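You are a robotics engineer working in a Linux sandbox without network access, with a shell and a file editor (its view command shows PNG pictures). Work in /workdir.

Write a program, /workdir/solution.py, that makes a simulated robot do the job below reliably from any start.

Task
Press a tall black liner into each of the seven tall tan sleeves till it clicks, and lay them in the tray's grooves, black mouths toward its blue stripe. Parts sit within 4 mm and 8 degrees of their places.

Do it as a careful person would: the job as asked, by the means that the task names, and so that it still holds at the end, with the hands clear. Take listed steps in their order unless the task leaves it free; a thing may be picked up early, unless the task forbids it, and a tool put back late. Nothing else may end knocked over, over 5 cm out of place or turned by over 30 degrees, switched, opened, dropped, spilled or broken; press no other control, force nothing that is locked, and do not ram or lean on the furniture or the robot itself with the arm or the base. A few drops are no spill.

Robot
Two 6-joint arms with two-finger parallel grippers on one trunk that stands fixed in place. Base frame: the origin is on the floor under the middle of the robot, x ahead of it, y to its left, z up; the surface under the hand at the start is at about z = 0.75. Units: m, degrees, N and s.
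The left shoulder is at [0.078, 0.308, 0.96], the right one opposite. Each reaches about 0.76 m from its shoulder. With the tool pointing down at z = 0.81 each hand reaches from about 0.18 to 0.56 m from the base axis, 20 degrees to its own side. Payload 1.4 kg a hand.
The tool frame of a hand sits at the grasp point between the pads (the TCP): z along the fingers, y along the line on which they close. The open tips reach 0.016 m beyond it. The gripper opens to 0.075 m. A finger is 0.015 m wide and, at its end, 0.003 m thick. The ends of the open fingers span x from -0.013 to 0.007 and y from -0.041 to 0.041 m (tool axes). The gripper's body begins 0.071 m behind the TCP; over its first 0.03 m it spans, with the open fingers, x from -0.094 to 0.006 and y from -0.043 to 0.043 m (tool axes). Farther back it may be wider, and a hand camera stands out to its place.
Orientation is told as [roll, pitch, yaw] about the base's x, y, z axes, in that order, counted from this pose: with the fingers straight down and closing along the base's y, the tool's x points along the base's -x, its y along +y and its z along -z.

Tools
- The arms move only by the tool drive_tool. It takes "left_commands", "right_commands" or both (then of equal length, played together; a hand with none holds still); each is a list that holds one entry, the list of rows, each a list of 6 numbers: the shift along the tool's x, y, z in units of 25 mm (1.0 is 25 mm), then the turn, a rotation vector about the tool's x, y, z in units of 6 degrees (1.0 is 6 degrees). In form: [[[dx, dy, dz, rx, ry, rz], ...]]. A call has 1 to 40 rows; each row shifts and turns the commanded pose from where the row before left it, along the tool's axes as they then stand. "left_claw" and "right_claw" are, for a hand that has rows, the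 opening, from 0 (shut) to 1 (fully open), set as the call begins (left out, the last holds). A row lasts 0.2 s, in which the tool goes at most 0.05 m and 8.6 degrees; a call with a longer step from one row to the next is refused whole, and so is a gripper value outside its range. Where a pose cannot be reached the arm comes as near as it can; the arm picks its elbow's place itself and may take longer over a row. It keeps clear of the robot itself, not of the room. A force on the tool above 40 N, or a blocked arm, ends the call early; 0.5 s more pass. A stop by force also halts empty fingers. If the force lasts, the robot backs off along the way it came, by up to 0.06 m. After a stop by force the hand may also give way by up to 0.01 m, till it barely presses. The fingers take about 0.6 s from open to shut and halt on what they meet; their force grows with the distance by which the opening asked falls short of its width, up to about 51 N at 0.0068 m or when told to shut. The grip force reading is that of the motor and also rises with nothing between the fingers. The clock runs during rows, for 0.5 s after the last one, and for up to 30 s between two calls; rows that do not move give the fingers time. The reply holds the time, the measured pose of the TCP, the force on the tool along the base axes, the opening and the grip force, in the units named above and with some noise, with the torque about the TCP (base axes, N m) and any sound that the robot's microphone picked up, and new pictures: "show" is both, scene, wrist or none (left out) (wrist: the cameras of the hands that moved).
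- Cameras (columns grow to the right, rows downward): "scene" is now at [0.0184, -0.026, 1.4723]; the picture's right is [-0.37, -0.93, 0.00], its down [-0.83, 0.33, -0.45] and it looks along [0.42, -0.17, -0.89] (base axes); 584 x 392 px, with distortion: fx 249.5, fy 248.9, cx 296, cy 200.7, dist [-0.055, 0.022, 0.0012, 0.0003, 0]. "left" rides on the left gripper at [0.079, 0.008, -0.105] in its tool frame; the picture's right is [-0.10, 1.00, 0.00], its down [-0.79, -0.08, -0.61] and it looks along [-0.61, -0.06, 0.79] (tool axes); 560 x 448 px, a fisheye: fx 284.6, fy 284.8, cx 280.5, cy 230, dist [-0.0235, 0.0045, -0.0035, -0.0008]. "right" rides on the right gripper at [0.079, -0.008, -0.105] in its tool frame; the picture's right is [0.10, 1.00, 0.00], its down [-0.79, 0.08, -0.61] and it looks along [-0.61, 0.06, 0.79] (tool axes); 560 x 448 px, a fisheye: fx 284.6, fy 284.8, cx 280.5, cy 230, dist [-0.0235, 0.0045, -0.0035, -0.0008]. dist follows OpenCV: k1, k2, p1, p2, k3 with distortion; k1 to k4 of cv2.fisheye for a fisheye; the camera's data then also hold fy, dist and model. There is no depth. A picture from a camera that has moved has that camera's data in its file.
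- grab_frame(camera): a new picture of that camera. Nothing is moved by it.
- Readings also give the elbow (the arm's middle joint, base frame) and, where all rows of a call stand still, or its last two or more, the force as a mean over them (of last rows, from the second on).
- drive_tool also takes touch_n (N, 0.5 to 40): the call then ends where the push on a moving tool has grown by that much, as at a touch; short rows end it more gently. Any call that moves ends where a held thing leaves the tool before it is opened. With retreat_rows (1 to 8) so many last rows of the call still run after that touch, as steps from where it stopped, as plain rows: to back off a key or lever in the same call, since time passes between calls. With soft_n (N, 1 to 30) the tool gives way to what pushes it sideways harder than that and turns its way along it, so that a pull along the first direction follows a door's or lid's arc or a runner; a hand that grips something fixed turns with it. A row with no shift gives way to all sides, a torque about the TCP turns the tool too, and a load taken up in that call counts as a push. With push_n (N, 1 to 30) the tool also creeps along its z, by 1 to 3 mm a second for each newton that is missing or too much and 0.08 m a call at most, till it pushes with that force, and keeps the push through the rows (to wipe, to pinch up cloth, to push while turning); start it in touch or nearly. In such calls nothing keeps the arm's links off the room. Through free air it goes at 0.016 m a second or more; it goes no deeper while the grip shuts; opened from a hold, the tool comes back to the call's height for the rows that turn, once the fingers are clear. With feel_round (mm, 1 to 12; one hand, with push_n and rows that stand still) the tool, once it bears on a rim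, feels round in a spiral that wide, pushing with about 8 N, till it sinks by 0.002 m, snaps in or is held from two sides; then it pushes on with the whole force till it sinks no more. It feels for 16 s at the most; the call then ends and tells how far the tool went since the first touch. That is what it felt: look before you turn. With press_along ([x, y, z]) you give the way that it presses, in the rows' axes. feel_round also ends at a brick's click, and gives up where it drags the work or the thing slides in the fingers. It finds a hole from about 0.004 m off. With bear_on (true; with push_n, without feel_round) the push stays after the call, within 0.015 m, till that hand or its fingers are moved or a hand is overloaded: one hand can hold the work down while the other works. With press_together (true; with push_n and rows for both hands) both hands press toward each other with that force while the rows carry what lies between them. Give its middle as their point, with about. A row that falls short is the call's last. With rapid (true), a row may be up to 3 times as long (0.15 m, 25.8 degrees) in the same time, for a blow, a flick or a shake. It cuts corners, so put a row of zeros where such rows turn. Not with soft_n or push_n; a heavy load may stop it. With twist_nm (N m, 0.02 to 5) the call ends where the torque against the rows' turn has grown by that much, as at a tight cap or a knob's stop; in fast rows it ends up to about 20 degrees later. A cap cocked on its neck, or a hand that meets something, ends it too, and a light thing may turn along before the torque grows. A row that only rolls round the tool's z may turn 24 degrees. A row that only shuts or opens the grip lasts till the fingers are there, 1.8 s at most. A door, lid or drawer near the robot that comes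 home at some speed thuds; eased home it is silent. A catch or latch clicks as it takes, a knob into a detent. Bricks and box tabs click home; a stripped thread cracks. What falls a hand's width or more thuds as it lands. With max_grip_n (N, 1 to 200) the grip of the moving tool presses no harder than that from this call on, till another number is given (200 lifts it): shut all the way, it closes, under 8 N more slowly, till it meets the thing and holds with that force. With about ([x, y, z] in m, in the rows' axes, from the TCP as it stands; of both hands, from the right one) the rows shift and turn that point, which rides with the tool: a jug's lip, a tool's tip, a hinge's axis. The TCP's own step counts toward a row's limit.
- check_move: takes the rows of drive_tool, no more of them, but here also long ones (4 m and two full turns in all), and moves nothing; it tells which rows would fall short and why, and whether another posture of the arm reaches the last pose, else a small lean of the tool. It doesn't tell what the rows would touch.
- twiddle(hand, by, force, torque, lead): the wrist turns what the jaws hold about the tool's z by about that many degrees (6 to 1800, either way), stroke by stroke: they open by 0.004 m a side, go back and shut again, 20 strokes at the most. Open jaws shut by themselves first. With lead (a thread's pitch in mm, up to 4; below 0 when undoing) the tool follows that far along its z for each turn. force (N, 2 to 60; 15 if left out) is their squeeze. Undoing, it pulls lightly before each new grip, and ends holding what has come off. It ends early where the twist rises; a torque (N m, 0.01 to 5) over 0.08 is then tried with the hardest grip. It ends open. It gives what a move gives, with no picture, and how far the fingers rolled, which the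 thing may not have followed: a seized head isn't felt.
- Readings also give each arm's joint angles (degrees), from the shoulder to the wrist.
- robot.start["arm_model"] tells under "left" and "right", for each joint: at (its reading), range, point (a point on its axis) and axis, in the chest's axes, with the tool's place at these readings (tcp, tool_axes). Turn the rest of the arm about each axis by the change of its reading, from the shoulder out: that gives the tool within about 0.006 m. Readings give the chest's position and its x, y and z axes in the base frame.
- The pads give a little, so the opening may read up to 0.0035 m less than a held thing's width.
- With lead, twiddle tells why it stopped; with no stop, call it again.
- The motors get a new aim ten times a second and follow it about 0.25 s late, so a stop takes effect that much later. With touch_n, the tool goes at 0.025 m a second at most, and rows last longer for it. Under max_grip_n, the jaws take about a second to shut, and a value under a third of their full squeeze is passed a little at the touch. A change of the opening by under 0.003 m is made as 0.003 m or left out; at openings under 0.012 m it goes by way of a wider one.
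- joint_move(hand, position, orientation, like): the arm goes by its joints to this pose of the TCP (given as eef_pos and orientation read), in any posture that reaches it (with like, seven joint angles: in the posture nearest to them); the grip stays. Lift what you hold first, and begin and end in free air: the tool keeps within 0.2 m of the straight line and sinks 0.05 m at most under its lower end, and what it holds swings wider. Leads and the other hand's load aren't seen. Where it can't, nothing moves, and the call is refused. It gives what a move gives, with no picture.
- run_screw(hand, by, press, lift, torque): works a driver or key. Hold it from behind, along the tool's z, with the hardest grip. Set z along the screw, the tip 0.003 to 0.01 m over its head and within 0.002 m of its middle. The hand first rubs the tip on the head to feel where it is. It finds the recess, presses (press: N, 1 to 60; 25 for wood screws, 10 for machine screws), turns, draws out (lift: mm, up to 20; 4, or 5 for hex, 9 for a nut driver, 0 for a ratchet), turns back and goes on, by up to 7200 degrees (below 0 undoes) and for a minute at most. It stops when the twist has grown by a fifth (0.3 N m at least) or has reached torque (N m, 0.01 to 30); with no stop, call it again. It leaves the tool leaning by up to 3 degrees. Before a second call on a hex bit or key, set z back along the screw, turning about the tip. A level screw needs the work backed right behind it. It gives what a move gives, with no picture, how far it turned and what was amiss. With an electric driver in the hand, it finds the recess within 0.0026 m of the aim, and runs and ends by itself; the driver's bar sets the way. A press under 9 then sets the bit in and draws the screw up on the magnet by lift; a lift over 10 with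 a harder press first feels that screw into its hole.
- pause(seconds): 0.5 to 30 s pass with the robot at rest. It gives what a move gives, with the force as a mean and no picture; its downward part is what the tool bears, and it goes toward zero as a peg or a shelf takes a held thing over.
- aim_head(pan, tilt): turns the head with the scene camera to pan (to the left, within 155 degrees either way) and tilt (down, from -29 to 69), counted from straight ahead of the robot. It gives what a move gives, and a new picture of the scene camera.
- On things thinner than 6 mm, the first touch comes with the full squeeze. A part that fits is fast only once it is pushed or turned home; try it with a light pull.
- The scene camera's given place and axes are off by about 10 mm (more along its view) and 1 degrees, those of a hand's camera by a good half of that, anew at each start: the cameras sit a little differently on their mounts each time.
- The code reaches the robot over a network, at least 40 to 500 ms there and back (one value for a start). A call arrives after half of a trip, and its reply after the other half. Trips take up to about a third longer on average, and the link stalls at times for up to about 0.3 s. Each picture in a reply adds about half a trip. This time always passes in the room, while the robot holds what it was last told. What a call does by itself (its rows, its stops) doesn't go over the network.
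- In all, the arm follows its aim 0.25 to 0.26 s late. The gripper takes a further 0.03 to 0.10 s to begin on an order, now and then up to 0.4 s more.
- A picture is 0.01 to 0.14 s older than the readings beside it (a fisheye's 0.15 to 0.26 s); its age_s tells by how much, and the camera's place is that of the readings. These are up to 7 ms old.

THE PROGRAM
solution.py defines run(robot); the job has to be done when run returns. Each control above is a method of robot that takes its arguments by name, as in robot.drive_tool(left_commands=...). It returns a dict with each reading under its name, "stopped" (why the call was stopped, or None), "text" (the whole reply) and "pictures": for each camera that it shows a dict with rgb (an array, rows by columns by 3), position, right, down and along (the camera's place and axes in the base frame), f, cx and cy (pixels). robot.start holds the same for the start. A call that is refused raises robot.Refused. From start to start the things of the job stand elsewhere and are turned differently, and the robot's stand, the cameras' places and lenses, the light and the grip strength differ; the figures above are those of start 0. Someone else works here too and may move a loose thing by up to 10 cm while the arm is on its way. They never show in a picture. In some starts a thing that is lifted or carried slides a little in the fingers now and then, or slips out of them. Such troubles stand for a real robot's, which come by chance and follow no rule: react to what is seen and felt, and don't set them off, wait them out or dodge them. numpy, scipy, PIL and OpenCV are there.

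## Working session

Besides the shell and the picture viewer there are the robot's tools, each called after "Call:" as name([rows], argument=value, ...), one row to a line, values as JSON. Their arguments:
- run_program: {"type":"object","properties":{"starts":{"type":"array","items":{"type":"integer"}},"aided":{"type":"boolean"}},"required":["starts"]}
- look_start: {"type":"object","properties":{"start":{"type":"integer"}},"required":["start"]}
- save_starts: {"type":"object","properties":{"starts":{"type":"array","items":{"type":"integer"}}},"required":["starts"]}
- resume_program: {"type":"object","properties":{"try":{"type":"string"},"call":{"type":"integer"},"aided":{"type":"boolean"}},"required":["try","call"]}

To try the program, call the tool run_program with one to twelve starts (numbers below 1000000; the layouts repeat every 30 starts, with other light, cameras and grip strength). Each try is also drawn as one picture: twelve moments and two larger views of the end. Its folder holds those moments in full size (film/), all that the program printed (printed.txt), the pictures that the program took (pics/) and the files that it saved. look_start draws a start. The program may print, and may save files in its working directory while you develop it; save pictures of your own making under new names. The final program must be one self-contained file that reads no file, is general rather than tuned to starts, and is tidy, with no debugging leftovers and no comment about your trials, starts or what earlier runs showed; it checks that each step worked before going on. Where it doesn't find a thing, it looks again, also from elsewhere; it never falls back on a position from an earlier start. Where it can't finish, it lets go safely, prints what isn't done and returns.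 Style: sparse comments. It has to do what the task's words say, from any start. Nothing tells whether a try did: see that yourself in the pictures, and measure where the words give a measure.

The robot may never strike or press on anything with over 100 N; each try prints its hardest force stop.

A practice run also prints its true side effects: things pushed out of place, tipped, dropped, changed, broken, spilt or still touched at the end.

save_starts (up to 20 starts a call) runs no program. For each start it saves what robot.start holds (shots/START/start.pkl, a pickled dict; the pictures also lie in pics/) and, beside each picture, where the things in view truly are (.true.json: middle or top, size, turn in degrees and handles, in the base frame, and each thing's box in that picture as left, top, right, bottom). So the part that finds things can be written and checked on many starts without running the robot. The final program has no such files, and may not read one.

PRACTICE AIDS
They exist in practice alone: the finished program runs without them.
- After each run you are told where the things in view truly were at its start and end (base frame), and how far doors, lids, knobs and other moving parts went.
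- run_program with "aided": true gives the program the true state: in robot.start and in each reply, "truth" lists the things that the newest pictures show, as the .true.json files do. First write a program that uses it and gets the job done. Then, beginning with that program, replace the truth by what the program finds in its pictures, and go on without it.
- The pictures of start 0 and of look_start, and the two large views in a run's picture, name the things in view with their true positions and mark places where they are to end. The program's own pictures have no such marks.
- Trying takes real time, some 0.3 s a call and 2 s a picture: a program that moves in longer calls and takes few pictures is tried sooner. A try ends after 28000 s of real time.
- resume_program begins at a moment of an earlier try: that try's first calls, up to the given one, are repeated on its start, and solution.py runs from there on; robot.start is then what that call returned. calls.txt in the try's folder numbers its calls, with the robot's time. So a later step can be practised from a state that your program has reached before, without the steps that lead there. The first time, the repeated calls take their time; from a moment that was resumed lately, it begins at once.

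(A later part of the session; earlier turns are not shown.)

```bash
cd /workdir; cat src/m1_view.py
```

```text
# ---------------------------------------------------------------- pictures and edge fits

FINGER_BACK = np.array([[6.9, 3.1, 14], [6.8, 4.3, 8], [6.8, 5.7, 0], [6.7, 7.5, -10], [6.9, 11.4, -20],
                        [6.9, 15.6, -30], [6.8, 20.0, -40], [7.1, 23.6, -50]]) / 1000
FINGER_SLOPE = np.array([[-10.1, 0.1, 10], [-19.2, 0.3, 0], [-28.9, 1.0, -10], [-37.6, 1.6, -20],
                         [-46.2, 2.1, -30]]) / 1000
FINGER_END = np.array([[7, 0, 16], [7, 3, 16], [-4, 0, 16], [-4, 3, 16]]) / 1000
FINGER_ROOT = np.array([[7, 25, -58], [7, 26, -68], [7, 3, -68], [-62, 3, -45], [-62, 25, -68]]) / 1000


def on_finger(points, opening, side):
    return (points + EY * opening / 2) * [1, side, 1]


def finger_pieces(opening):
    pieces = (np.vstack([FINGER_END, FINGER_BACK[:4], FINGER_SLOPE[:3]]),
              np.vstack([FINGER_BACK[3:], FINGER_SLOPE[2:], FINGER_ROOT]))
    return [on_finger(piece, opening, side) for side in (-1, 1) for piece in pieces]


def finger_edges(opening):
    rows = []
    for side in (-1, 1):
        for line, outward in ((FINGER_BACK, side), (FINGER_SLOPE, -side)):
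            line = on_finger(line, opening, side)
            rows += [(a + t * (b - a), unit(b - a), outward * EY) for a, b in zip(line, line[1:]) for t in (0.25, 0.75)]
        rows += 4 * [(on_finger(FINGER_END[:2].mean(0), opening, side), EY, np.array([0.6, 0, 0.8]))]
    return np.swapaxes(np.array(rows), 0, 1)


def sample(image, uv):
    flat = np.asarray(uv, np.float32).reshape(-1, 2)
    count = len(flat)
    flat = np.vstack([flat, np.zeros((-count % 1024 + 1024, 2), np.float32)]).reshape(-1, 1024, 2)
    values = cv2.remap(image, flat, None, cv2.INTER_LINEAR).reshape((-1,) + image.shape[2:])
    return values[:count].reshape(np.shape(uv)[:-1] + image.shape[2:])


def linearised(misfit, x, scale):
    """Robust normal equations of a function that takes a batch of parameter vectors."""
    r = misfit(x + np.vstack([np.zeros(len(x)), 1e-6 * np.eye(len(x))]))
    J = (r[1:] - r[0]) / 1e-6
    weighted = J / (scale ** 2 + 2 * r[0] ** 2)
    return weighted @ J.T, weighted @ r[0]


class View:
    """A hand camera's picture. T is the camera's pose and tool the hand's; the pixels in unmasked show
    neither arm, those in free show nothing that the arms hold either."""

    def __init__(self, arm, reply, in_the_way=(), loads=()):
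        picture = reply['pictures'][arm.side]
        self.arm, self.opening = arm, reply[arm.side + '_opening']
        self.joints, self.rest = arm.readings(reply)
        self.slack = np.zeros(6)
        self.focal = np.array([picture['f'], picture['fy']])
        self.middle = np.array([picture['cx'], picture['cy']])
        self.lens = np.r_[np.asarray(picture['dist'], float)[::-1], 1]
        self.rgb = cv2.GaussianBlur(picture['rgb'].astype(np.float32), (0, 0), 0.7)
        self.red, _, blue = cv2.split(self.rgb)
        self.light = np.maximum(self.red, blue)
        self.warmth = self.red - blue
        self.marks, self.finger_marks = {}, None
        self.in_the_way, self.loads = in_the_way, loads
        self.place()

    def place(self, margin=3):
        self.tool = self.arm.true_pose(self.joints + self.slack) @ self.rest
        self.T = self.tool @ self.arm.mount()
        self.lit = np.zeros(self.red.shape, np.uint8)
        cv2.circle(self.lit, tuple(int(c) for c in self.middle), int(1.06 * self.focal[0]), 1, -1)
        self.lit[:2], self.lit[-2:], self.lit[:, :2], self.lit[:, -2:] = 0, 0, 0, 0
        hands, loads = np.zeros((2,) + self.lit.shape, np.uint8)
        for piece in [*finger_pieces(self.opening), grid([-0.07, 0.007], np.linspace(-0.05, 0.05, 7), [-0.066, -0.09])]:
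            self.fill(hands, carried(self.tool, piece))
        hands[int(self.pixels(carried(self.tool, np.array([[0.007, 0, -0.075]])))[0, 1]):] = 1
        for mask, pieces in ((hands, self.in_the_way), (loads, self.loads)):
            for piece in pieces:
                if unit(piece.mean(0) - self.T[:3, 3]) @ self.T[:3, 2] > 0.2:
                    self.fill(mask, piece)
        disc = cv2.getStructuringElement(cv2.MORPH_ELLIPSE, (2 * margin + 1,) * 2)
        self.unmasked = (self.lit & (1 - cv2.dilate(hands, disc))).astype(np.float32)
        self.free = self.unmasked * (1 - cv2.dilate(loads, disc))

    def fill(self, mask, points, value=1):
        cv2.fillConvexPoly(mask, cv2.convexHull(np.round(self.pixels(points)).astype(np.int32)), value)

    def pixels(self, points, T=None):
        q = carried(inverse(self.T if T is None else T), np.asarray(points))
        r = np.hypot(q[..., 0], q[..., 1]) + 1e-12
        angle = np.minimum(np.arctan2(r, q[..., 2]), 1.4)
        return self.middle + self.focal * q[..., :2] * (angle * np.polyval(self.lens, angle ** 2) / r)[..., None]

    def values(self, image, points):
        return sample(image, self.pixels(points))

    def sees(self, points):
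        return self.values(self.free, points) > 0.99

    def across(self, points, tangents, outward):
        """The pixels of edge points and their unit normals, pointing out of the thing."""
        at = self.pixels(points)
        normal = unit(self.pixels(points + 1e-4 * tangents) - at)[..., ::-1] * [1, -1]
        return at, normal * np.where(dot(normal, self.pixels(points + 1e-4 * outward) - at) < 0, -1, 1)[..., None]

    def edges(self, image, at, normal, reach, least, mask=None):
        """Seeks along each normal where the image falls most. Gives: in view, found, and the pixel."""
        steps = np.arange(-reach - 1, reach + 1.01, 0.5)
        line = at[:, None] + normal[:, None] * steps[:, None]
        along = normal[:, None, ::-1] * [1, -1]
        profile = (sample(image, line - along) + sample(image, line) + sample(image, line + along)) / 3
        free = sample(self.free if mask is None else mask, line) > 0.99
        fall = (profile[:, :-2] - profile[:, 2:]) * (free[:, :-2] & free[:, 2:])
        best = np.clip(np.argmax(fall * (1 - 0.4 * (steps[1:-1] / reach) ** 2), 1), 1, len(steps) - 4)
        rows = np.arange(len(at))
        a, b, c = (fall[rows, best + k] for k in (-1, 0, 1))
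        offset = steps[best + 1] + np.clip(0.25 * (a - c) / np.minimum(a - 2 * b + c, -1e-6), -0.5, 0.5)
        seen = free[:, len(steps) // 2 - 2:len(steps) // 2 + 3].all(1)
        found = seen & (b > least) & (b > 0.9 * np.maximum(a, c)) & (np.minimum(a, c) > 0)
        return seen, found, at + normal * offset[:, None]


# ---------------------------------------------------------------- the fixtures

def rectangle(x, y, half_x, half_y, sign=1):
    rows = []
    for side in (-1, 1):
        rows += [((x + side * half_x, y + t, 0), sign * side * EX) for t in spaced(half_y)]
        rows += [((x + t, y + side * half_y, 0), sign * side * EY) for t in spaced(half_x)]
    return rows


def spaced(half, step=0.007):
    return np.linspace(0.003 - half, half - 0.003, max(2, int(2 * half / step)))


def hole(x, y, radius):
    return [((x + radius * d[0], y + radius * d[1], 0), -d) for d in heading(np.arange(8) * np.pi / 4)]


class Fixture:
    """A bright block on the table, known by the edges of its top. where is (x, y, yaw)."""

    def __init__(self, half, height, inner_edges, loose=True):
        self.half, self.top, self.loose = np.array(half), TABLE + height, loose
        outline = rectangle(0, 0, *half)
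        self.points, self.outward = np.swapaxes(np.array(outline + inner_edges, float), 0, 1)
        self.outline = np.arange(len(self.points)) < len(outline)
        self.where = None

    def frame(self, where=None):
        where = self.where if where is None else where
        return pose(about(UP, where[..., 2]), where * [1, 1, 0] + self.top * UP)

    def across(self, view):
        T = self.frame()
        outward = turned(T, self.outward)
        return view.across(carried(T, self.points), np.cross(UP, outward), outward)

    def guesses(self, view, scales=(1,)):
        """The likeliest places in a picture, from a template match on its top view."""
        cell, corner = 0.003, np.array([0.08, -0.62])
        xy = corner + cell * np.moveaxis(np.mgrid[:250, :380], 0, -1)
        uv = view.pixels(np.dstack([xy, np.full(xy.shape[:2], self.top)]))
        free = (sample(view.free, uv) > 0.99).astype(np.float32)
        bright = np.log(sample(view.red, uv) + 25)
        bright = cv2.GaussianBlur(np.clip(bright - np.median(bright[free > 0]), 0, 0.6) * free, (0, 0), 1)
        bright += 0.3 * (1 - cv2.GaussianBlur(free, (0, 0), 1))
        size = int(norm(self.half) * 1.25 / cell) + 4
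        depths = np.where(self.outline, 0.005, 0.003)[:, None]
        best, choice = np.full(free.shape, -1, np.float32), np.zeros(free.shape + (2,))
        for scale, yaw in grid(scales, np.arange(-180, 180, 4) * DEG):
            kernel = np.zeros((2 * size + 1,) * 2, np.float32)
            for sign in (-1, 1):
                p = (self.points + sign * depths * self.outward) @ about(UP, yaw).T * scale
                np.add.at(kernel, tuple(np.round(p[:, :2] / cell).astype(int).T + size), -sign / len(p))
            score = cv2.filter2D(bright, -1, kernel)
            choice[score > best] = yaw, scale
            best = np.maximum(best, score)
        for _ in range(4):
            i, j = np.unravel_index(np.argmax(best), best.shape)
            yield np.r_[xy[i, j], choice[i, j, 0]]
            best[max(i - 8, 0):i + 9, max(j - 8, 0):j + 9] = -1


GROOVES = 0.044 * np.arange(-3, 4)


def fixtures():
    """The tray's stripe lies toward its own -y."""
    holes = [(x, 0.026) for x in (-0.078, -0.026, 0.026, 0.078)] + [(x, -0.026) for x in (-0.052, 0, 0.052)]
    return (Fixture((0.165, 0.05), 0.012, rectangle(0, -0.042, 0.158, 0.005, -1)),
            Fixture((0.104, 0.052), 0.016, [e for x, y in holes for e in hole(x, y, 0.0107)]),
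            Fixture((0.0297, 0.0297), 0.018, [], loose=False))


# ---------------------------------------------------------------- calibration

ARM_DOUBT = np.r_[[0.012] * 3, [1.5 * DEG] * 3, [2 * DEG] * 3, [4 * DEG] * 3, [0.007] * 3, [0.7 * DEG] * 3,
                  [0.5 * DEG] * 4]
SLACK = np.array([0.1, 0.08, 0.08, 0.15, 0.15, 0.15]) * DEG


class ArmModel:
    """Turns readings into true poses. errors: base (6), joint zeros (6), camera mount (6), sag (4)."""

    def __init__(self, start, side):
        self.side, self.sign = side, 1 if side == 'left' else -1
        chest = pose(np.array(start['chest axes']).T, start['chest position'])
        self.shoulder = chest @ pose(p=[0.06, 0.3 * self.sign, 0])
        self.errors = np.zeros(len(ARM_DOUBT))
        picture = start['pictures'][side]
        axes = Rotation.from_matrix(np.array([picture[k] for k in ('right', 'down', 'along')]).T).as_matrix()
        self.nominal_mount = inverse(read_pose(start, side)) @ pose(axes, picture['position'])

    def readings(self, reply):
        """The joint angles, and the small pose that makes up for their rounding."""
        q = read_joints(reply, self.side)
        return q, inverse(self.shoulder @ forward(q)) @ read_pose(reply, self.side)

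    def bent(self, q, errors):
        pitch = np.cumsum(q[..., 1:4], -1)
        fore, hand = np.cos(pitch[..., 1]), np.cos(pitch[..., 2]) * np.cos(q[..., 4])
        load = np.stack([np.sin(pitch[..., 0]) + fore - 1.2, fore - 0.7, hand - 0.3,
                         np.sin(pitch[..., 2]) * np.sin(q[..., 4])], -1)
        return errors[..., 6:12] + (errors[..., 18:22] * load) @ np.eye(6)[1:5]

    def true_pose(self, q, errors=None):
        errors = self.errors if errors is None else errors
        return self.shoulder @ twist(errors[..., :6]) @ forward(q + self.bent(q, errors))

    def joints_for(self, T):
        q, spare = backward(inverse(self.shoulder @ twist(self.errors[:6])) @ T)
        return q - self.bent(q - self.errors[6:12], self.errors), spare

    def mount(self, errors=None):
        return self.nominal_mount @ twist((self.errors if errors is None else errors)[..., 12:18])


class Calibration:
    """A filter over both arms' errors and the fixtures' places, fed with the edges in every picture."""

    def __init__(self, arms, room):
        self.arms, self.fixtures, self.hider = arms, room.fixtures, room.hider
        doubt = np.r_[ARM_DOUBT, ARM_DOUBT, np.ones(3 * len(self.fixtures))]
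        self.mean, self.covariance = np.zeros(len(doubt)), np.diag(doubt ** 2)
        self.latest = self.covariance.copy()

    def slots(self, thing):
        size = len(ARM_DOUBT)
        if thing in self.arms:
            return size * self.arms.index(thing) + np.arange(size)
        return 2 * size + 3 * self.fixtures.index(thing) + np.arange(3)

    def state(self):
        return np.concatenate([a.errors for a in self.arms]
                              + [np.zeros(3) if f.where is None else f.where for f in self.fixtures])

    def adopt(self, x):
        for arm in self.arms:
            arm.errors = x[self.slots(arm)].copy()
        for fixture in self.known():
            fixture.where = x[self.slots(fixture)].copy()

    def known(self):
        return [f for f in self.fixtures if f.where is not None]

    def restart(self, fixture, where):
        slots = self.slots(fixture)
        fixture.where, self.mean[slots] = where.copy(), where
        self.covariance[slots], self.covariance[:, slots] = 0, 0
        self.covariance[slots, slots] = [0.01, 0.01, 1]

    def misfit(self, view):
        arm, size = view.arm, len(ARM_DOUBT)

        def residuals(x):
            mount = arm.mount(x[:, :size])
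            camera = arm.true_pose(view.joints + x[:, -6:], x[:, :size]) @ view.rest @ mount
            parts = [np.zeros((len(x), 0))]
            for fixture, (chosen, at, normal) in view.marks.items():
                k = size + 3 * self.fixtures.index(fixture)
                points = carried(fixture.frame(x[:, k:k + 3]), fixture.points[chosen])
                parts.append(dot(view.pixels(points, camera) - at, normal))
            if view.finger_marks:
                points, at, normal = view.finger_marks
                parts.append(dot(view.pixels(points, mount) - at, normal))
            return np.hstack(parts)
        return residuals

    def solve(self, views, scale=0.7, rounds=2, keep=False):
        size = len(self.mean)
        x = np.concatenate([self.state()] + [v.slack for v in views])
        prior = np.diag(np.r_[np.zeros(size), np.tile(SLACK ** -2, len(views))])
        prior[:size, :size] = np.linalg.inv(self.covariance)
        for _ in range(rounds):
            H, g = prior.copy(), prior @ (x - np.r_[self.mean, np.zeros(len(x) - size)])
            for k, view in enumerate(views):
                slots = np.r_[self.slots(view.arm), 2 * len(ARM_DOUBT):size, size + 6 * k + np.arange(6)]
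                H_view, g_view = linearised(self.misfit(view), x[slots], scale)
                H[np.ix_(slots, slots)] += H_view
                g[slots] += g_view
            x = x - np.linalg.solve(H, g)
        self.adopt(x)
        for k, view in enumerate(views):
            view.slack = x[size + 6 * k:][:6]
            view.place()
        self.latest = np.linalg.inv(H)[:size, :size]
        if keep:
            self.mean, self.covariance = x[:size], self.latest.copy()

    def pin(self):
        """Ties the frame to the fixtures as they now lie, so that it doesn't drift away from the parts."""
        slots = np.concatenate([self.slots(f) for f in self.fixtures])
        information = np.linalg.inv(self.covariance)
        information[slots, slots] += np.tile([0.0001, 0.0001, 0.001], len(self.fixtures)) ** -2
        self.covariance = np.linalg.inv(information)
        self.latest = self.covariance.copy()

    def doubt(self, arm, q):
        """How far off the things in a picture may appear at these joint angles (m)."""
        slots, size = self.slots(arm), len(ARM_DOUBT)
        errors = arm.errors + np.vstack([np.zeros(size), 1e-6 * np.eye(size)])
        spots = carried(arm.true_pose(q[..., None, :], errors) @ arm.mount(errors), 0.12 * np.array([[-1, -1, 2], [1, -1, 2]]))
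        J = (spots[..., 1:, :, :] - spots[..., :1, :, :]).reshape(q.shape[:-1] + (size, 6)) / 1e-6
        known = [s for f in self.known()[:1] for s in self.slots(f)]
        covariance = self.latest[np.ix_(slots, slots)]
        if known:
            link = self.latest[np.ix_(slots, known)]
            covariance = covariance - link @ np.linalg.solve(self.latest[np.ix_(known, known)], link.T)
        return np.sqrt(np.einsum('...ik,ij,...jk->...', J, covariance, J) / 2)

    def clear(self, view, fixture):
        """Which of a fixture's edge points are neither hidden nor seen at a grazing angle."""
        points = carried(fixture.frame(), fixture.points)
        return (unit(view.T[:3, 3] - points)[:, 2] > 0.25) & ~self.hider(fixture)(view, points)

    def mark(self, view, reach, fixtures):
        """Finds the fixtures' edges. Gives for each how many are in view and the share that lies as foreseen."""
        view.marks, result = {}, {}
        for fixture in fixtures:
            at, normal = fixture.across(view)
            seen, found, pixel = view.edges(view.red, at, normal, reach, 5)
            seen &= self.clear(view, fixture)
            found &= seen
            view.marks[fixture] = found, pixel[found], normal[found]
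            result[fixture] = seen.mean(), np.sum(found & (norm(pixel - at) < 0.9)) / max(seen.sum(), 1)
        return result

    def lock(self, view, fixtures, reaches, others=()):
        for reach in reaches:
            self.mark(view, reach, fixtures)
            self.solve([*others, view], max(0.7, reach / 3))
        return self.mark(view, 2, fixtures)

    def aim(self, view, span):
        """Turns the camera's assumed pose until the known fixtures roughly cover their pictures."""
        points, outward = (np.vstack([f(x) for x in self.known()])[::2] for f in (
            lambda x: carried(x.frame(), x.points[x.outline]), lambda x: turned(x.frame(), x.outward[x.outline])))
        image, pivot = cv2.GaussianBlur(np.log(view.red + 25), (0, 0), 2), pose(p=0.13 * UP)
        for step in (span / 6, span / 18):
            tries = view.T @ pivot @ pose(rot(grid(*[np.arange(-6, 7) * step] * 3))) @ inverse(pivot)
            inner, outer = (view.pixels(points + d * outward, tries) for d in (-0.004, 0.004))
            fall = np.clip(sample(image, inner) - sample(image, outer), -0.3, 0.5)
            view.T = tries[np.argmax(np.sum(fall * sample(view.free, inner) * sample(view.free, outer), 1))]

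    def find_fingers(self, view):
        points, tangents, outward = finger_edges(view.opening)
        arm, slots = view.arm, self.slots(view.arm)
        dark, lit = -view.light, view.lit.astype(np.float32)
        if view.finger_marks is None and self.covariance[slots[12], slots[12]] > 0.003 ** 2:
            tries = arm.mount() @ pose(p=grid(*[np.arange(-10, 11) * 0.002] * 2, np.arange(-4, 5) * 0.005))
            inner, outer = (view.pixels(points + d * outward, tries) for d in (-0.0015, 0.0015))
            fall = np.minimum(np.log(sample(view.light, outer) + 15) - np.log(sample(view.light, inner) + 15), 0.8)
            mount = tries[np.argmax(np.sum(fall - sample(view.light, inner) / 200, 1))]
        else:
            mount = arm.mount()
        for reach in (5, 3, 2):
            view.tool = view.T @ inverse(mount)
            at, normal = view.across(carried(view.tool, points), turned(view.tool, tangents), turned(view.tool, outward))
            _, found, pixel = view.edges(dark, at, normal, reach, 5, lit)
            view.finger_marks = points[found], pixel[found], normal[found]
            H, g = linearised(lambda x: dot(view.pixels(points[found], mount @ twist(x)) - pixel[found], normal[found]),
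                              np.zeros(6), reach / 3)
            mount = mount @ twist(-np.linalg.solve(H + np.diag(ARM_DOUBT[12:18] ** -2), g))
        return mount

    def snapshot(self, views):
        """Gives a function that undoes what is learnt from now on."""
        state, places = self.state(), [f.where for f in self.fixtures]
        beliefs = self.mean.copy(), self.covariance.copy(), self.latest.copy()
        fits = [(v, v.slack.copy(), dict(v.marks)) for v in views]

        def undo():
            self.adopt(state)
            self.mean, self.covariance, self.latest = (b.copy() for b in beliefs)
            for fixture, where in zip(self.fixtures, places):
                fixture.where = where
            for view, slack, marks in fits:
                view.slack, view.marks = slack.copy(), dict(marks)
                view.place()
        return undo

    def find(self, fixture, view, others=(), scales=(1,)):
        """Seeks a fixture anywhere in the picture."""
        undo = self.snapshot([*others, view])
        rest = [f for f in view.marks if f is not fixture]
        for where in list(fixture.guesses(view, scales)):
            self.restart(fixture, where)
            in_view, share = self.lock(view, rest + [fixture], (9, 6, 4, 3, 2), others)[fixture]
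            if in_view > 0.6 and share > 0.75:
                return True
            undo()
        return False

    def locate(self, view, others=()):
        """Fits the view to the fixtures that it shows. Gives those that aren't where they should be."""
        undo = self.snapshot([*others, view])
        doubt = self.doubt(view.arm, view.joints)
        shown = [f for f, (in_view, _) in self.mark(view, 2, self.known()).items() if in_view > 0.15 or doubt > 0.01]
        amiss = []
        for span in (0, 5 * DEG, 14 * DEG)[:2 + (doubt > 0.005)] if shown else ():
            if span:
                self.aim(view, span)
            result = self.lock(view, shown, (9, 6, 4, 3, 2) if doubt > 0.003 else (5, 3, 2), others)
            good = [f for f, (in_view, share) in result.items() if in_view > 0.15 and share > 0.7]
            amiss = [f for f, (in_view, share) in result.items() if in_view > 0.4 and share < 0.5 and f.loose]
            if good and (doubt < 0.005 or (not amiss and sum(result[f][0] for f in good if f.loose) > 0.55)):
                self.lock(view, good, (2,), others)
                return amiss
            undo()
        view.marks = {}
        return amiss
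```

```bash
cd /workdir; cat src/m2_parts.py src/m3_room.py
```

```text
# ---------------------------------------------------------------- the parts

class Shape:
    """A solid of revolution. Stations are (place along the axis toward the mouth, radius) in mm."""

    def __init__(self, name, closed_end, sides, mouth, waist):
        self.name, self.waist = name, waist / 1000
        self.ends, self.sides = np.array([closed_end, mouth]) / 1000, np.array(sides) / 1000
        self.half, self.radius = self.ends[1, 0], self.ends[1, 1]

    def outline(self, centre, axis, eye):
        """Points of the silhouette as seen from eye, with their tangents and outward directions."""
        ahead = (eye - centre) @ axis
        aside = eye - centre - ahead * axis
        away, toward = norm(aside), unit(aside)
        s, r = np.tile(self.sides, (2, 1)).T
        angle = np.repeat([-1, 1], len(self.sides)) * np.arccos(np.minimum(r / away, 1))
        ring = (np.arange(14) + 0.5) * np.pi / 7
        for end in self.ends:
            s, r, angle = np.r_[s, np.full(14, end[0])], np.r_[r, np.full(14, end[1])], np.r_[angle, ring]
        radial = np.cos(angle)[:, None] * toward + np.sin(angle)[:, None] * np.cross(axis, toward)
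        on_end = np.abs(s) > self.half - 0.002
        facing = np.cos(angle) * away - r
        shown = np.where(on_end, np.sign(s * (ahead - s)) * facing < -0.25 * away, away > 1.5 * r)
        tangents = np.where(on_end[:, None], np.cross(axis, radial), axis)
        rays = unit(eye - centre - s[:, None] * axis - r[:, None] * radial)
        outward = radial + (on_end * np.sign(s))[:, None] * axis
        normal = unit(np.cross(rays, tangents))
        points = centre + s[:, None] * axis + r[:, None] * radial
        outward = normal * np.sign(dot(normal, outward))[:, None]
        if abs(ahead) > self.half:
            lid, size = self.ends[int(ahead > 0)]
            through = points + rays * ((lid - s) / (rays @ axis))[:, None] + 0.0003 * outward
            shown &= (s == lid) | (norm(through - centre - lid * axis) > size + 0.0001)
        return points, tangents, outward, shown

    def contrast(self, view):
        return -view.light if self is LINER else view.warmth

    def likeness(self, view):
        if self is LINER:
            level = np.median(view.light[view.free > 0])
            return np.clip(2.4 - 4 * view.light / level, 0, 1) * np.clip(2.6 + 7 * view.warmth / (view.light + 10), 0, 1)
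        return np.clip(4 * view.warmth / (view.red + 20) - 0.7, 0, 1)


BAMBOO = [(-25, 11.5), (-19, 11.1), (-13, 10.9), (-7, 10.85), (-1, 11.1), (12, 11.25), (17, 11), (23, 11.5)]
SLEEVE = Shape('sleeve', (-28.8, 11.2), BAMBOO, (29, 11.5), 11)
LINER = Shape('liner', (-27.3, 8.6), [(s, 9.5) for s in range(-23, 20, 6)], (27.3, 11.3), 9.5)
CASE = Shape('case', (-29.5, 11.1), BAMBOO, (29.5, 11.5), 10.8)

SEAT = TABLE + 0.008
FREE = np.array([0.02, 0.02, 0.004, 0.15, 0.15, 0.5])
RESTING = np.array([0.02, 0.02, 0.0004, 0.02, 0.02, 0.5])


class Part:
    """axis points to the mouth."""

    def __init__(self, shape, centre, axis, in_hand=False):
        self.shape, self.centre, self.axis, self.in_hand = shape, np.array(centre, float), unit(axis), in_hand

    def moved(self, T):
        return Part(self.shape, turned(T, self.centre) + T[:3, 3], turned(T, self.axis), self.in_hand)

    def at(self, along):
        return self.centre + along * self.axis

    def hull(self, margin=0):
        ring = carried(frame_of(self.axis), (self.shape.radius + margin) * heading(np.arange(12) * np.pi / 6))
        return np.vstack([self.at(s * (self.shape.half + margin)) + ring for s in (-1, 1)])

    def distance(self, points):
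        d = points - self.centre
        along = d @ self.axis
        return outside(np.abs(along) - self.shape.half, np.sqrt(np.abs(dot(d, d) - along ** 2)) - self.shape.radius)

    def marks(self, view, reach, hidden):
        """The outline's points that are in view, which of them have an edge near, its pixel, and the normals."""
        points, tangents, outward, shown = self.shape.outline(self.centre, self.axis, view.T[:3, 3])
        at, normal = view.across(points[shown], tangents[shown], outward[shown])
        mask = view.unmasked if self.in_hand else view.free
        seen, found, pixel = view.edges(self.shape.contrast(view), at, normal, reach, 4, mask)
        seen &= ~hidden(view, points[shown])
        return points[shown], seen, found & seen, pixel, normal

    def fit(self, views, hidden, doubt=FREE, axes=np.eye(3), reaches=(0.005, 0.003, 0.0015)):
        """Fits the silhouettes. doubt tells how far it may shift along and turn about the given axes.
        Gives the share of the outline that is in view and the share of that which lies on edges."""
        before, x = self.moved(np.eye(4)), np.zeros(6)

        def motion(x):
            R = rot(x[..., 3:] @ axes.T)
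            return pose(R, before.centre + x[..., :3] @ axes.T - turned(R, before.centre))

        scales = [v.focal[0] / norm(v.T[:3, 3] - self.centre) for v in views]
        for reach in reaches:
            marks, undo = [self.marks(v, max(2, round(reach * s)), hidden) for v, s in zip(views, scales)], inverse(motion(x))

            def misfit(x):
                return np.hstack([dot(v.pixels(carried(motion(x) @ undo, points[found])) - pixel[found], normal[found])
                                  / max(1, reach * s / 2) for v, s, (points, _, found, pixel, normal) in zip(views, scales, marks)])
            for _ in range(2):
                H, g = linearised(misfit, x, 0.7)
                x = x - np.linalg.solve(H + np.diag(doubt ** -2), g + x / doubt ** 2)
            after = before.moved(motion(x))
            self.centre, self.axis = after.centre, after.axis
        in_view, seen, good = [], 0, 0
        for view, scale in zip(views, scales):
            points, visible, found, pixel, _ = self.marks(view, 3, hidden)
            in_view.append(visible.mean())
            seen, good = seen + visible.sum(), good + np.sum(found & (norm(pixel - view.pixels(points)) < 0.7 + 0.0004 * scale))
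        return max(in_view), good / max(seen, 1)

    def mouthiness(self, views, hidden):
        """Above 0 if the pictures show the mouth where it is taken to be, below 0 if at the other end."""
        votes = []
        for view in views:
            to_eye = view.T[:3, 3] - self.centre
            sideways = unit(np.cross(self.axis, to_eye))
            for end in (-1, 1):
                if self.shape is LINER:
                    for side in (-1, 1):
                        ear = self.at(end * 0.0264) + side * np.array([[0.007], [0.0105], [0.015]]) * sideways
                        inner, middle, outer = view.values(view.light, ear)
                        if view.sees(ear).all() and not hidden(view, ear).any() and outer > inner + 15:
                            votes.append(end * (0.45 - np.clip((middle - inner) / (outer - inner), 0, 1)) * 3)
                else:
                    face = self.at(end * self.shape.half)
                    spots = np.array([face, self.centre + self.shape.waist * np.cross(sideways, self.axis)])
                    if end * self.axis @ unit(view.T[:3, 3] - face) > 0.35 and view.sees(spots).all():
                        bore, wall = view.values(view.red, spots)
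                        votes.append(end * np.clip((0.75 - bore / wall) * 4, -1, 1))
        return np.sum(votes) / (len(votes) + 0.5)

    def orient(self, views, hidden):
        self.sureness = self.mouthiness(views, hidden)
        if self.sureness < 0:
            self.axis, self.sureness = -self.axis, -self.sureness


def outside(*gaps):
    """Signed distance from a box or a cylinder, given the distances beyond its faces."""
    return np.sqrt(sum(np.maximum(g, 0) ** 2 for g in gaps)) + np.minimum(np.maximum.reduce(gaps), 0)


# ---------------------------------------------------------------- the room

CELL, CORNER = 0.003, np.array([0.12, -0.75])
CELLS = CORNER + CELL * np.moveaxis(np.mgrid[:240, :460], 0, -1)
STAND_FRONT, STAND_TOP = 0.166, 0.86
DISH_FLOOR, GROOVE_FLOOR = TABLE + 0.004, TABLE + 0.0065


def level(z):
    return np.dstack([CELLS, np.broadcast_to(z, CELLS.shape[:2])])


def on_map(image, points):
    uv = (points[..., :2] - CORNER)[..., ::-1] / CELL
    return sample(image, np.clip(uv, 0, np.array(image.shape[::-1]) - 1))


def distances(mask):
    """Signed distance from the edge of a region of the map."""
    inner, outer = (cv2.distanceTransform(m.astype(np.uint8), cv2.DIST_L2, 5) for m in (mask, ~mask))
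    return np.minimum(outer - inner, 1000) * CELL


def opened(mask, size):
    return cv2.morphologyEx(mask.astype(np.uint8), cv2.MORPH_OPEN, np.ones((size, size), np.uint8)) > 0


def oblong(half_x, half_y, yaw, rim):
    """A template that is positive within a rectangle and negative on a rim around it."""
    size = int((np.hypot(half_x, half_y) + 1.5 * rim) / CELL)
    xy = CELL * np.moveaxis(np.mgrid[-size:size + 1, -size:size + 1], 0, -1) @ about(UP, yaw)[:2, :2]
    gap = np.max(np.abs(xy) - [half_x, half_y], -1)
    inner, outer = (gap < 0) & (gap > -2 * rim), (gap > CELL / 2) & (gap < rim)
    return (inner / inner.sum() - outer / outer.sum()).astype(np.float32)


def matches(image, half_x, half_y, yaws, rim):
    scores = np.array([cv2.filter2D(image.astype(np.float32), -1, oblong(half_x, half_y, yaw, rim)) for yaw in yaws])
    return scores.max(0), yaws[scores.argmax(0)]


def peaks(score, least):
    found = np.argwhere((score > least) & (score >= cv2.dilate(score, np.ones((7, 7), np.uint8))))
    return sorted(map(tuple, found), key=lambda cell: -score[cell])[:25]


class Room:
    """What stands on the table. dish is the grey tray that the sleeves come on."""

    def __init__(self):
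        self.tray, self.rack, self.nest = self.fixtures = fixtures()
        self.dish = Fixture((0.12, 0.085), 0.016, [])
        self.parts = []
        self.mat = np.zeros(CELLS.shape[:2], np.float32)
        self.clutter = [(distances(CELLS[..., 0] > 0.58), 0.28)]

    def boxes(self, skip=()):
        for fixture in self.fixtures:
            if fixture.where is not None and fixture not in skip:
                yield fixture.frame(), np.r_[fixture.half, 0]
        if self.dish.where is not None:
            for k, side in ((0, -1), (0, 1), (1, -1), (1, 1)):
                half = np.r_[self.dish.half, 0]
                middle, half[k] = side * (half[k] - 0.003) * np.eye(3)[k], 0.004
                yield self.dish.frame() @ pose(p=middle), half
            yield shifted(self.dish.frame(), (DISH_FLOOR - self.dish.top) * UP), np.r_[self.dish.half, 0]

    def distance(self, points, skip=(), clutter=True):
        """From the nearest thing, the robot's stand and the table included."""
        flat = points.reshape(-1, 3)
        d = np.minimum(flat[:, 2] - TABLE, outside(flat[:, 0] - STAND_FRONT - 0.002, flat[:, 2] - STAND_TOP))
        for image, height in self.clutter if clutter else ():
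            d = np.minimum(d, outside(on_map(image, flat), flat[:, 2] - TABLE - height))
        low = flat[:, 2] < TABLE + 0.17
        near, least = flat[low], d[low]
        if len(near):
            lo, hi = near.min(0), near.max(0)
            for T, half in self.boxes(skip):
                x, y, z = carried(inverse(T), near).T
                least = np.minimum(least, outside(np.abs(x) - half[0], np.abs(y) - half[1], z))
            for part in self.parts:
                if part not in skip and np.all((part.centre > lo - 0.08) & (part.centre < hi + 0.08)):
                    least = np.minimum(least, part.distance(near))
        d[low] = least
        return d.reshape(points.shape[:-1])

    def hider(self, *skip):
        """A test for the points that things other than these hide from a view."""
        def hidden(view, points):
            steps = np.r_[0.004:0.03:0.005, 0.03:0.125:0.01][:, None, None]
            return self.distance(points + steps * unit(view.T[:3, 3] - points), skip, False).min(0) < 0.0005
        return hidden

    def within(self, fixture, points, margin=0):
        if fixture.where is None:
            return np.zeros(points.shape[:-1], bool)
        local = turned(inverse(fixture.frame()), points - fixture.frame()[:3, 3])
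        return np.all(np.abs(local[..., :2]) < fixture.half + margin, -1)

    def floor(self, points):
        z = np.where(self.within(self.dish, points), DISH_FLOOR, TABLE)
        z = np.where(self.within(self.rack, points), self.rack.top, z)
        return np.where(self.within(self.tray, points), GROOVE_FLOOR, z)

    def cover(self, view, things):
        """Which pixels show the table around these things."""
        mask = view.free.copy()
        for thing in things:
            if isinstance(thing, Part):
                view.fill(mask, thing.hull(0.0025), 0)
            elif thing.where is not None:
                rim = thing.points[thing.outline] + 0.004 * thing.outward[thing.outline]
                view.fill(mask, carried(thing.frame(), np.vstack([rim, rim - (thing.top - TABLE) * UP])), 0)
        return mask

    def matted(self, views, z, things):
        """For each cell of the map, how many views show it and how many of them show the blue or green mat."""
        seen, mat = 0, 0
        for view in views:
            uv = view.pixels(level(z))
            rgb, clear = sample(view.rgb, uv), sample(self.cover(view, things), uv) > 0.99
            seen = seen + clear
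            mat = mat + (clear & (rgb[..., 0] + 6 < 0.8 * np.max(rgb[..., 1:], -1)))
        return seen, mat

    def find_dish(self, views):
        seen, mat = self.matted(views, TABLE + 0.012, self.fixtures)
        solid = np.where(seen > 0, mat < 0.2 * seen, 0.3)
        score, yaw = matches(solid, *self.dish.half, np.arange(0, 180, 2) * DEG, 0.012)
        best = np.unravel_index(np.argmax(score), score.shape)
        self.dish.where = np.r_[CELLS[best], yaw[best]] if score[best] > 0.55 else None

    def chart(self, views):
        """Maps the free mat and the clutter: what is broad is taken to be tall."""
        seen, mat = self.matted(views, TABLE, [*self.fixtures, self.dish, *self.parts])
        self.mat = distances(~opened(mat > 0, 2))
        other = (seen >= 2) & (mat == 0) & (CELLS[..., 0] > 0.21)
        tall = opened(other, 13) | opened((mat == 0) & (CELLS[..., 0] > 0.56), 35)
        self.clutter = [(distances(tall), 0.28), (distances(opened(other, 3)), 0.014)]

    def fused(self, views, shape, z):
        total, seen = 0, 0
        for view in views:
            points = level(z)
            uv = view.pixels(points)
            weight = (sample(view.free, uv) > 0.99) * np.maximum(unit(view.T[:3, 3] - points)[..., 2] - 0.3, 0)
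            total, seen = total + weight * sample(shape.likeness(view), uv), seen + weight
        return (total / np.maximum(seen, 0.1)) ** 2

    def guesses(self, views, shape):
        floor = self.floor(level(TABLE))
        lying = floor + (shape.waist + shape.radius) / 2
        score, yaw = matches(self.fused(views, shape, lying), shape.half, shape.waist, np.arange(0, 180, 10) * DEG, 0.008)
        for cell in peaks(score, 0.3):
            yield Part(shape, np.r_[CELLS[cell], lying[cell]], heading(yaw[cell]))
        floor = np.where(self.within(self.nest, level(TABLE)), SEAT, floor)
        column = np.minimum(*(self.fused(views, shape, floor + shape.half + dz) for dz in (-0.018, 0.018)))
        for cell in peaks(matches(column, 0.009, 0.009, np.zeros(1), 0.008)[0], 0.35):
            yield Part(shape, np.r_[CELLS[cell], floor[cell] + shape.half], UP)

    def seek(self, views, shapes=(SLEEVE, LINER)):
        """Adds the parts that these views show and that aren't known yet."""
        fits = []
        for shape in shapes:
            for part in self.guesses(views, shape):
                if self.is_new(part):
                    chosen = best_views(views, part)
                    doubt = FREE if len(chosen) > 2 else RESTING
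                    in_view, share = part.fit(chosen, self.hider(), doubt) if chosen else (0, 0)
                    if in_view > 0.6 and share > 0.6:
                        fits.append((share, part, chosen, doubt))
        for share, part, chosen, doubt in sorted(fits, key=lambda fit: -fit[0]):
            if self.is_new(part):
                part.orient(chosen, self.hider())
                if part.fit(chosen, self.hider(), doubt, reaches=(0.003, 0.0015))[1] > 0.72:
                    self.parts.append(part)

    def is_new(self, part):
        return all(other.distance(part.at(np.array([[-0.015], [0], [0.015]]))).min() > 0.002 for other in self.parts)


def best_views(views, part, count=5):
    box = part.at(np.array([[-0.03], [-0.015], [0], [0.015], [0.03]]))
    showing = [v for v in views if v.sees(box).mean() > 0.5 and norm(v.T[:3, 3] - part.centre) < 0.6]
    return sorted(showing, key=lambda v: norm(v.T[:3, 3] - part.centre) / v.sees(box).mean())[:count]
```

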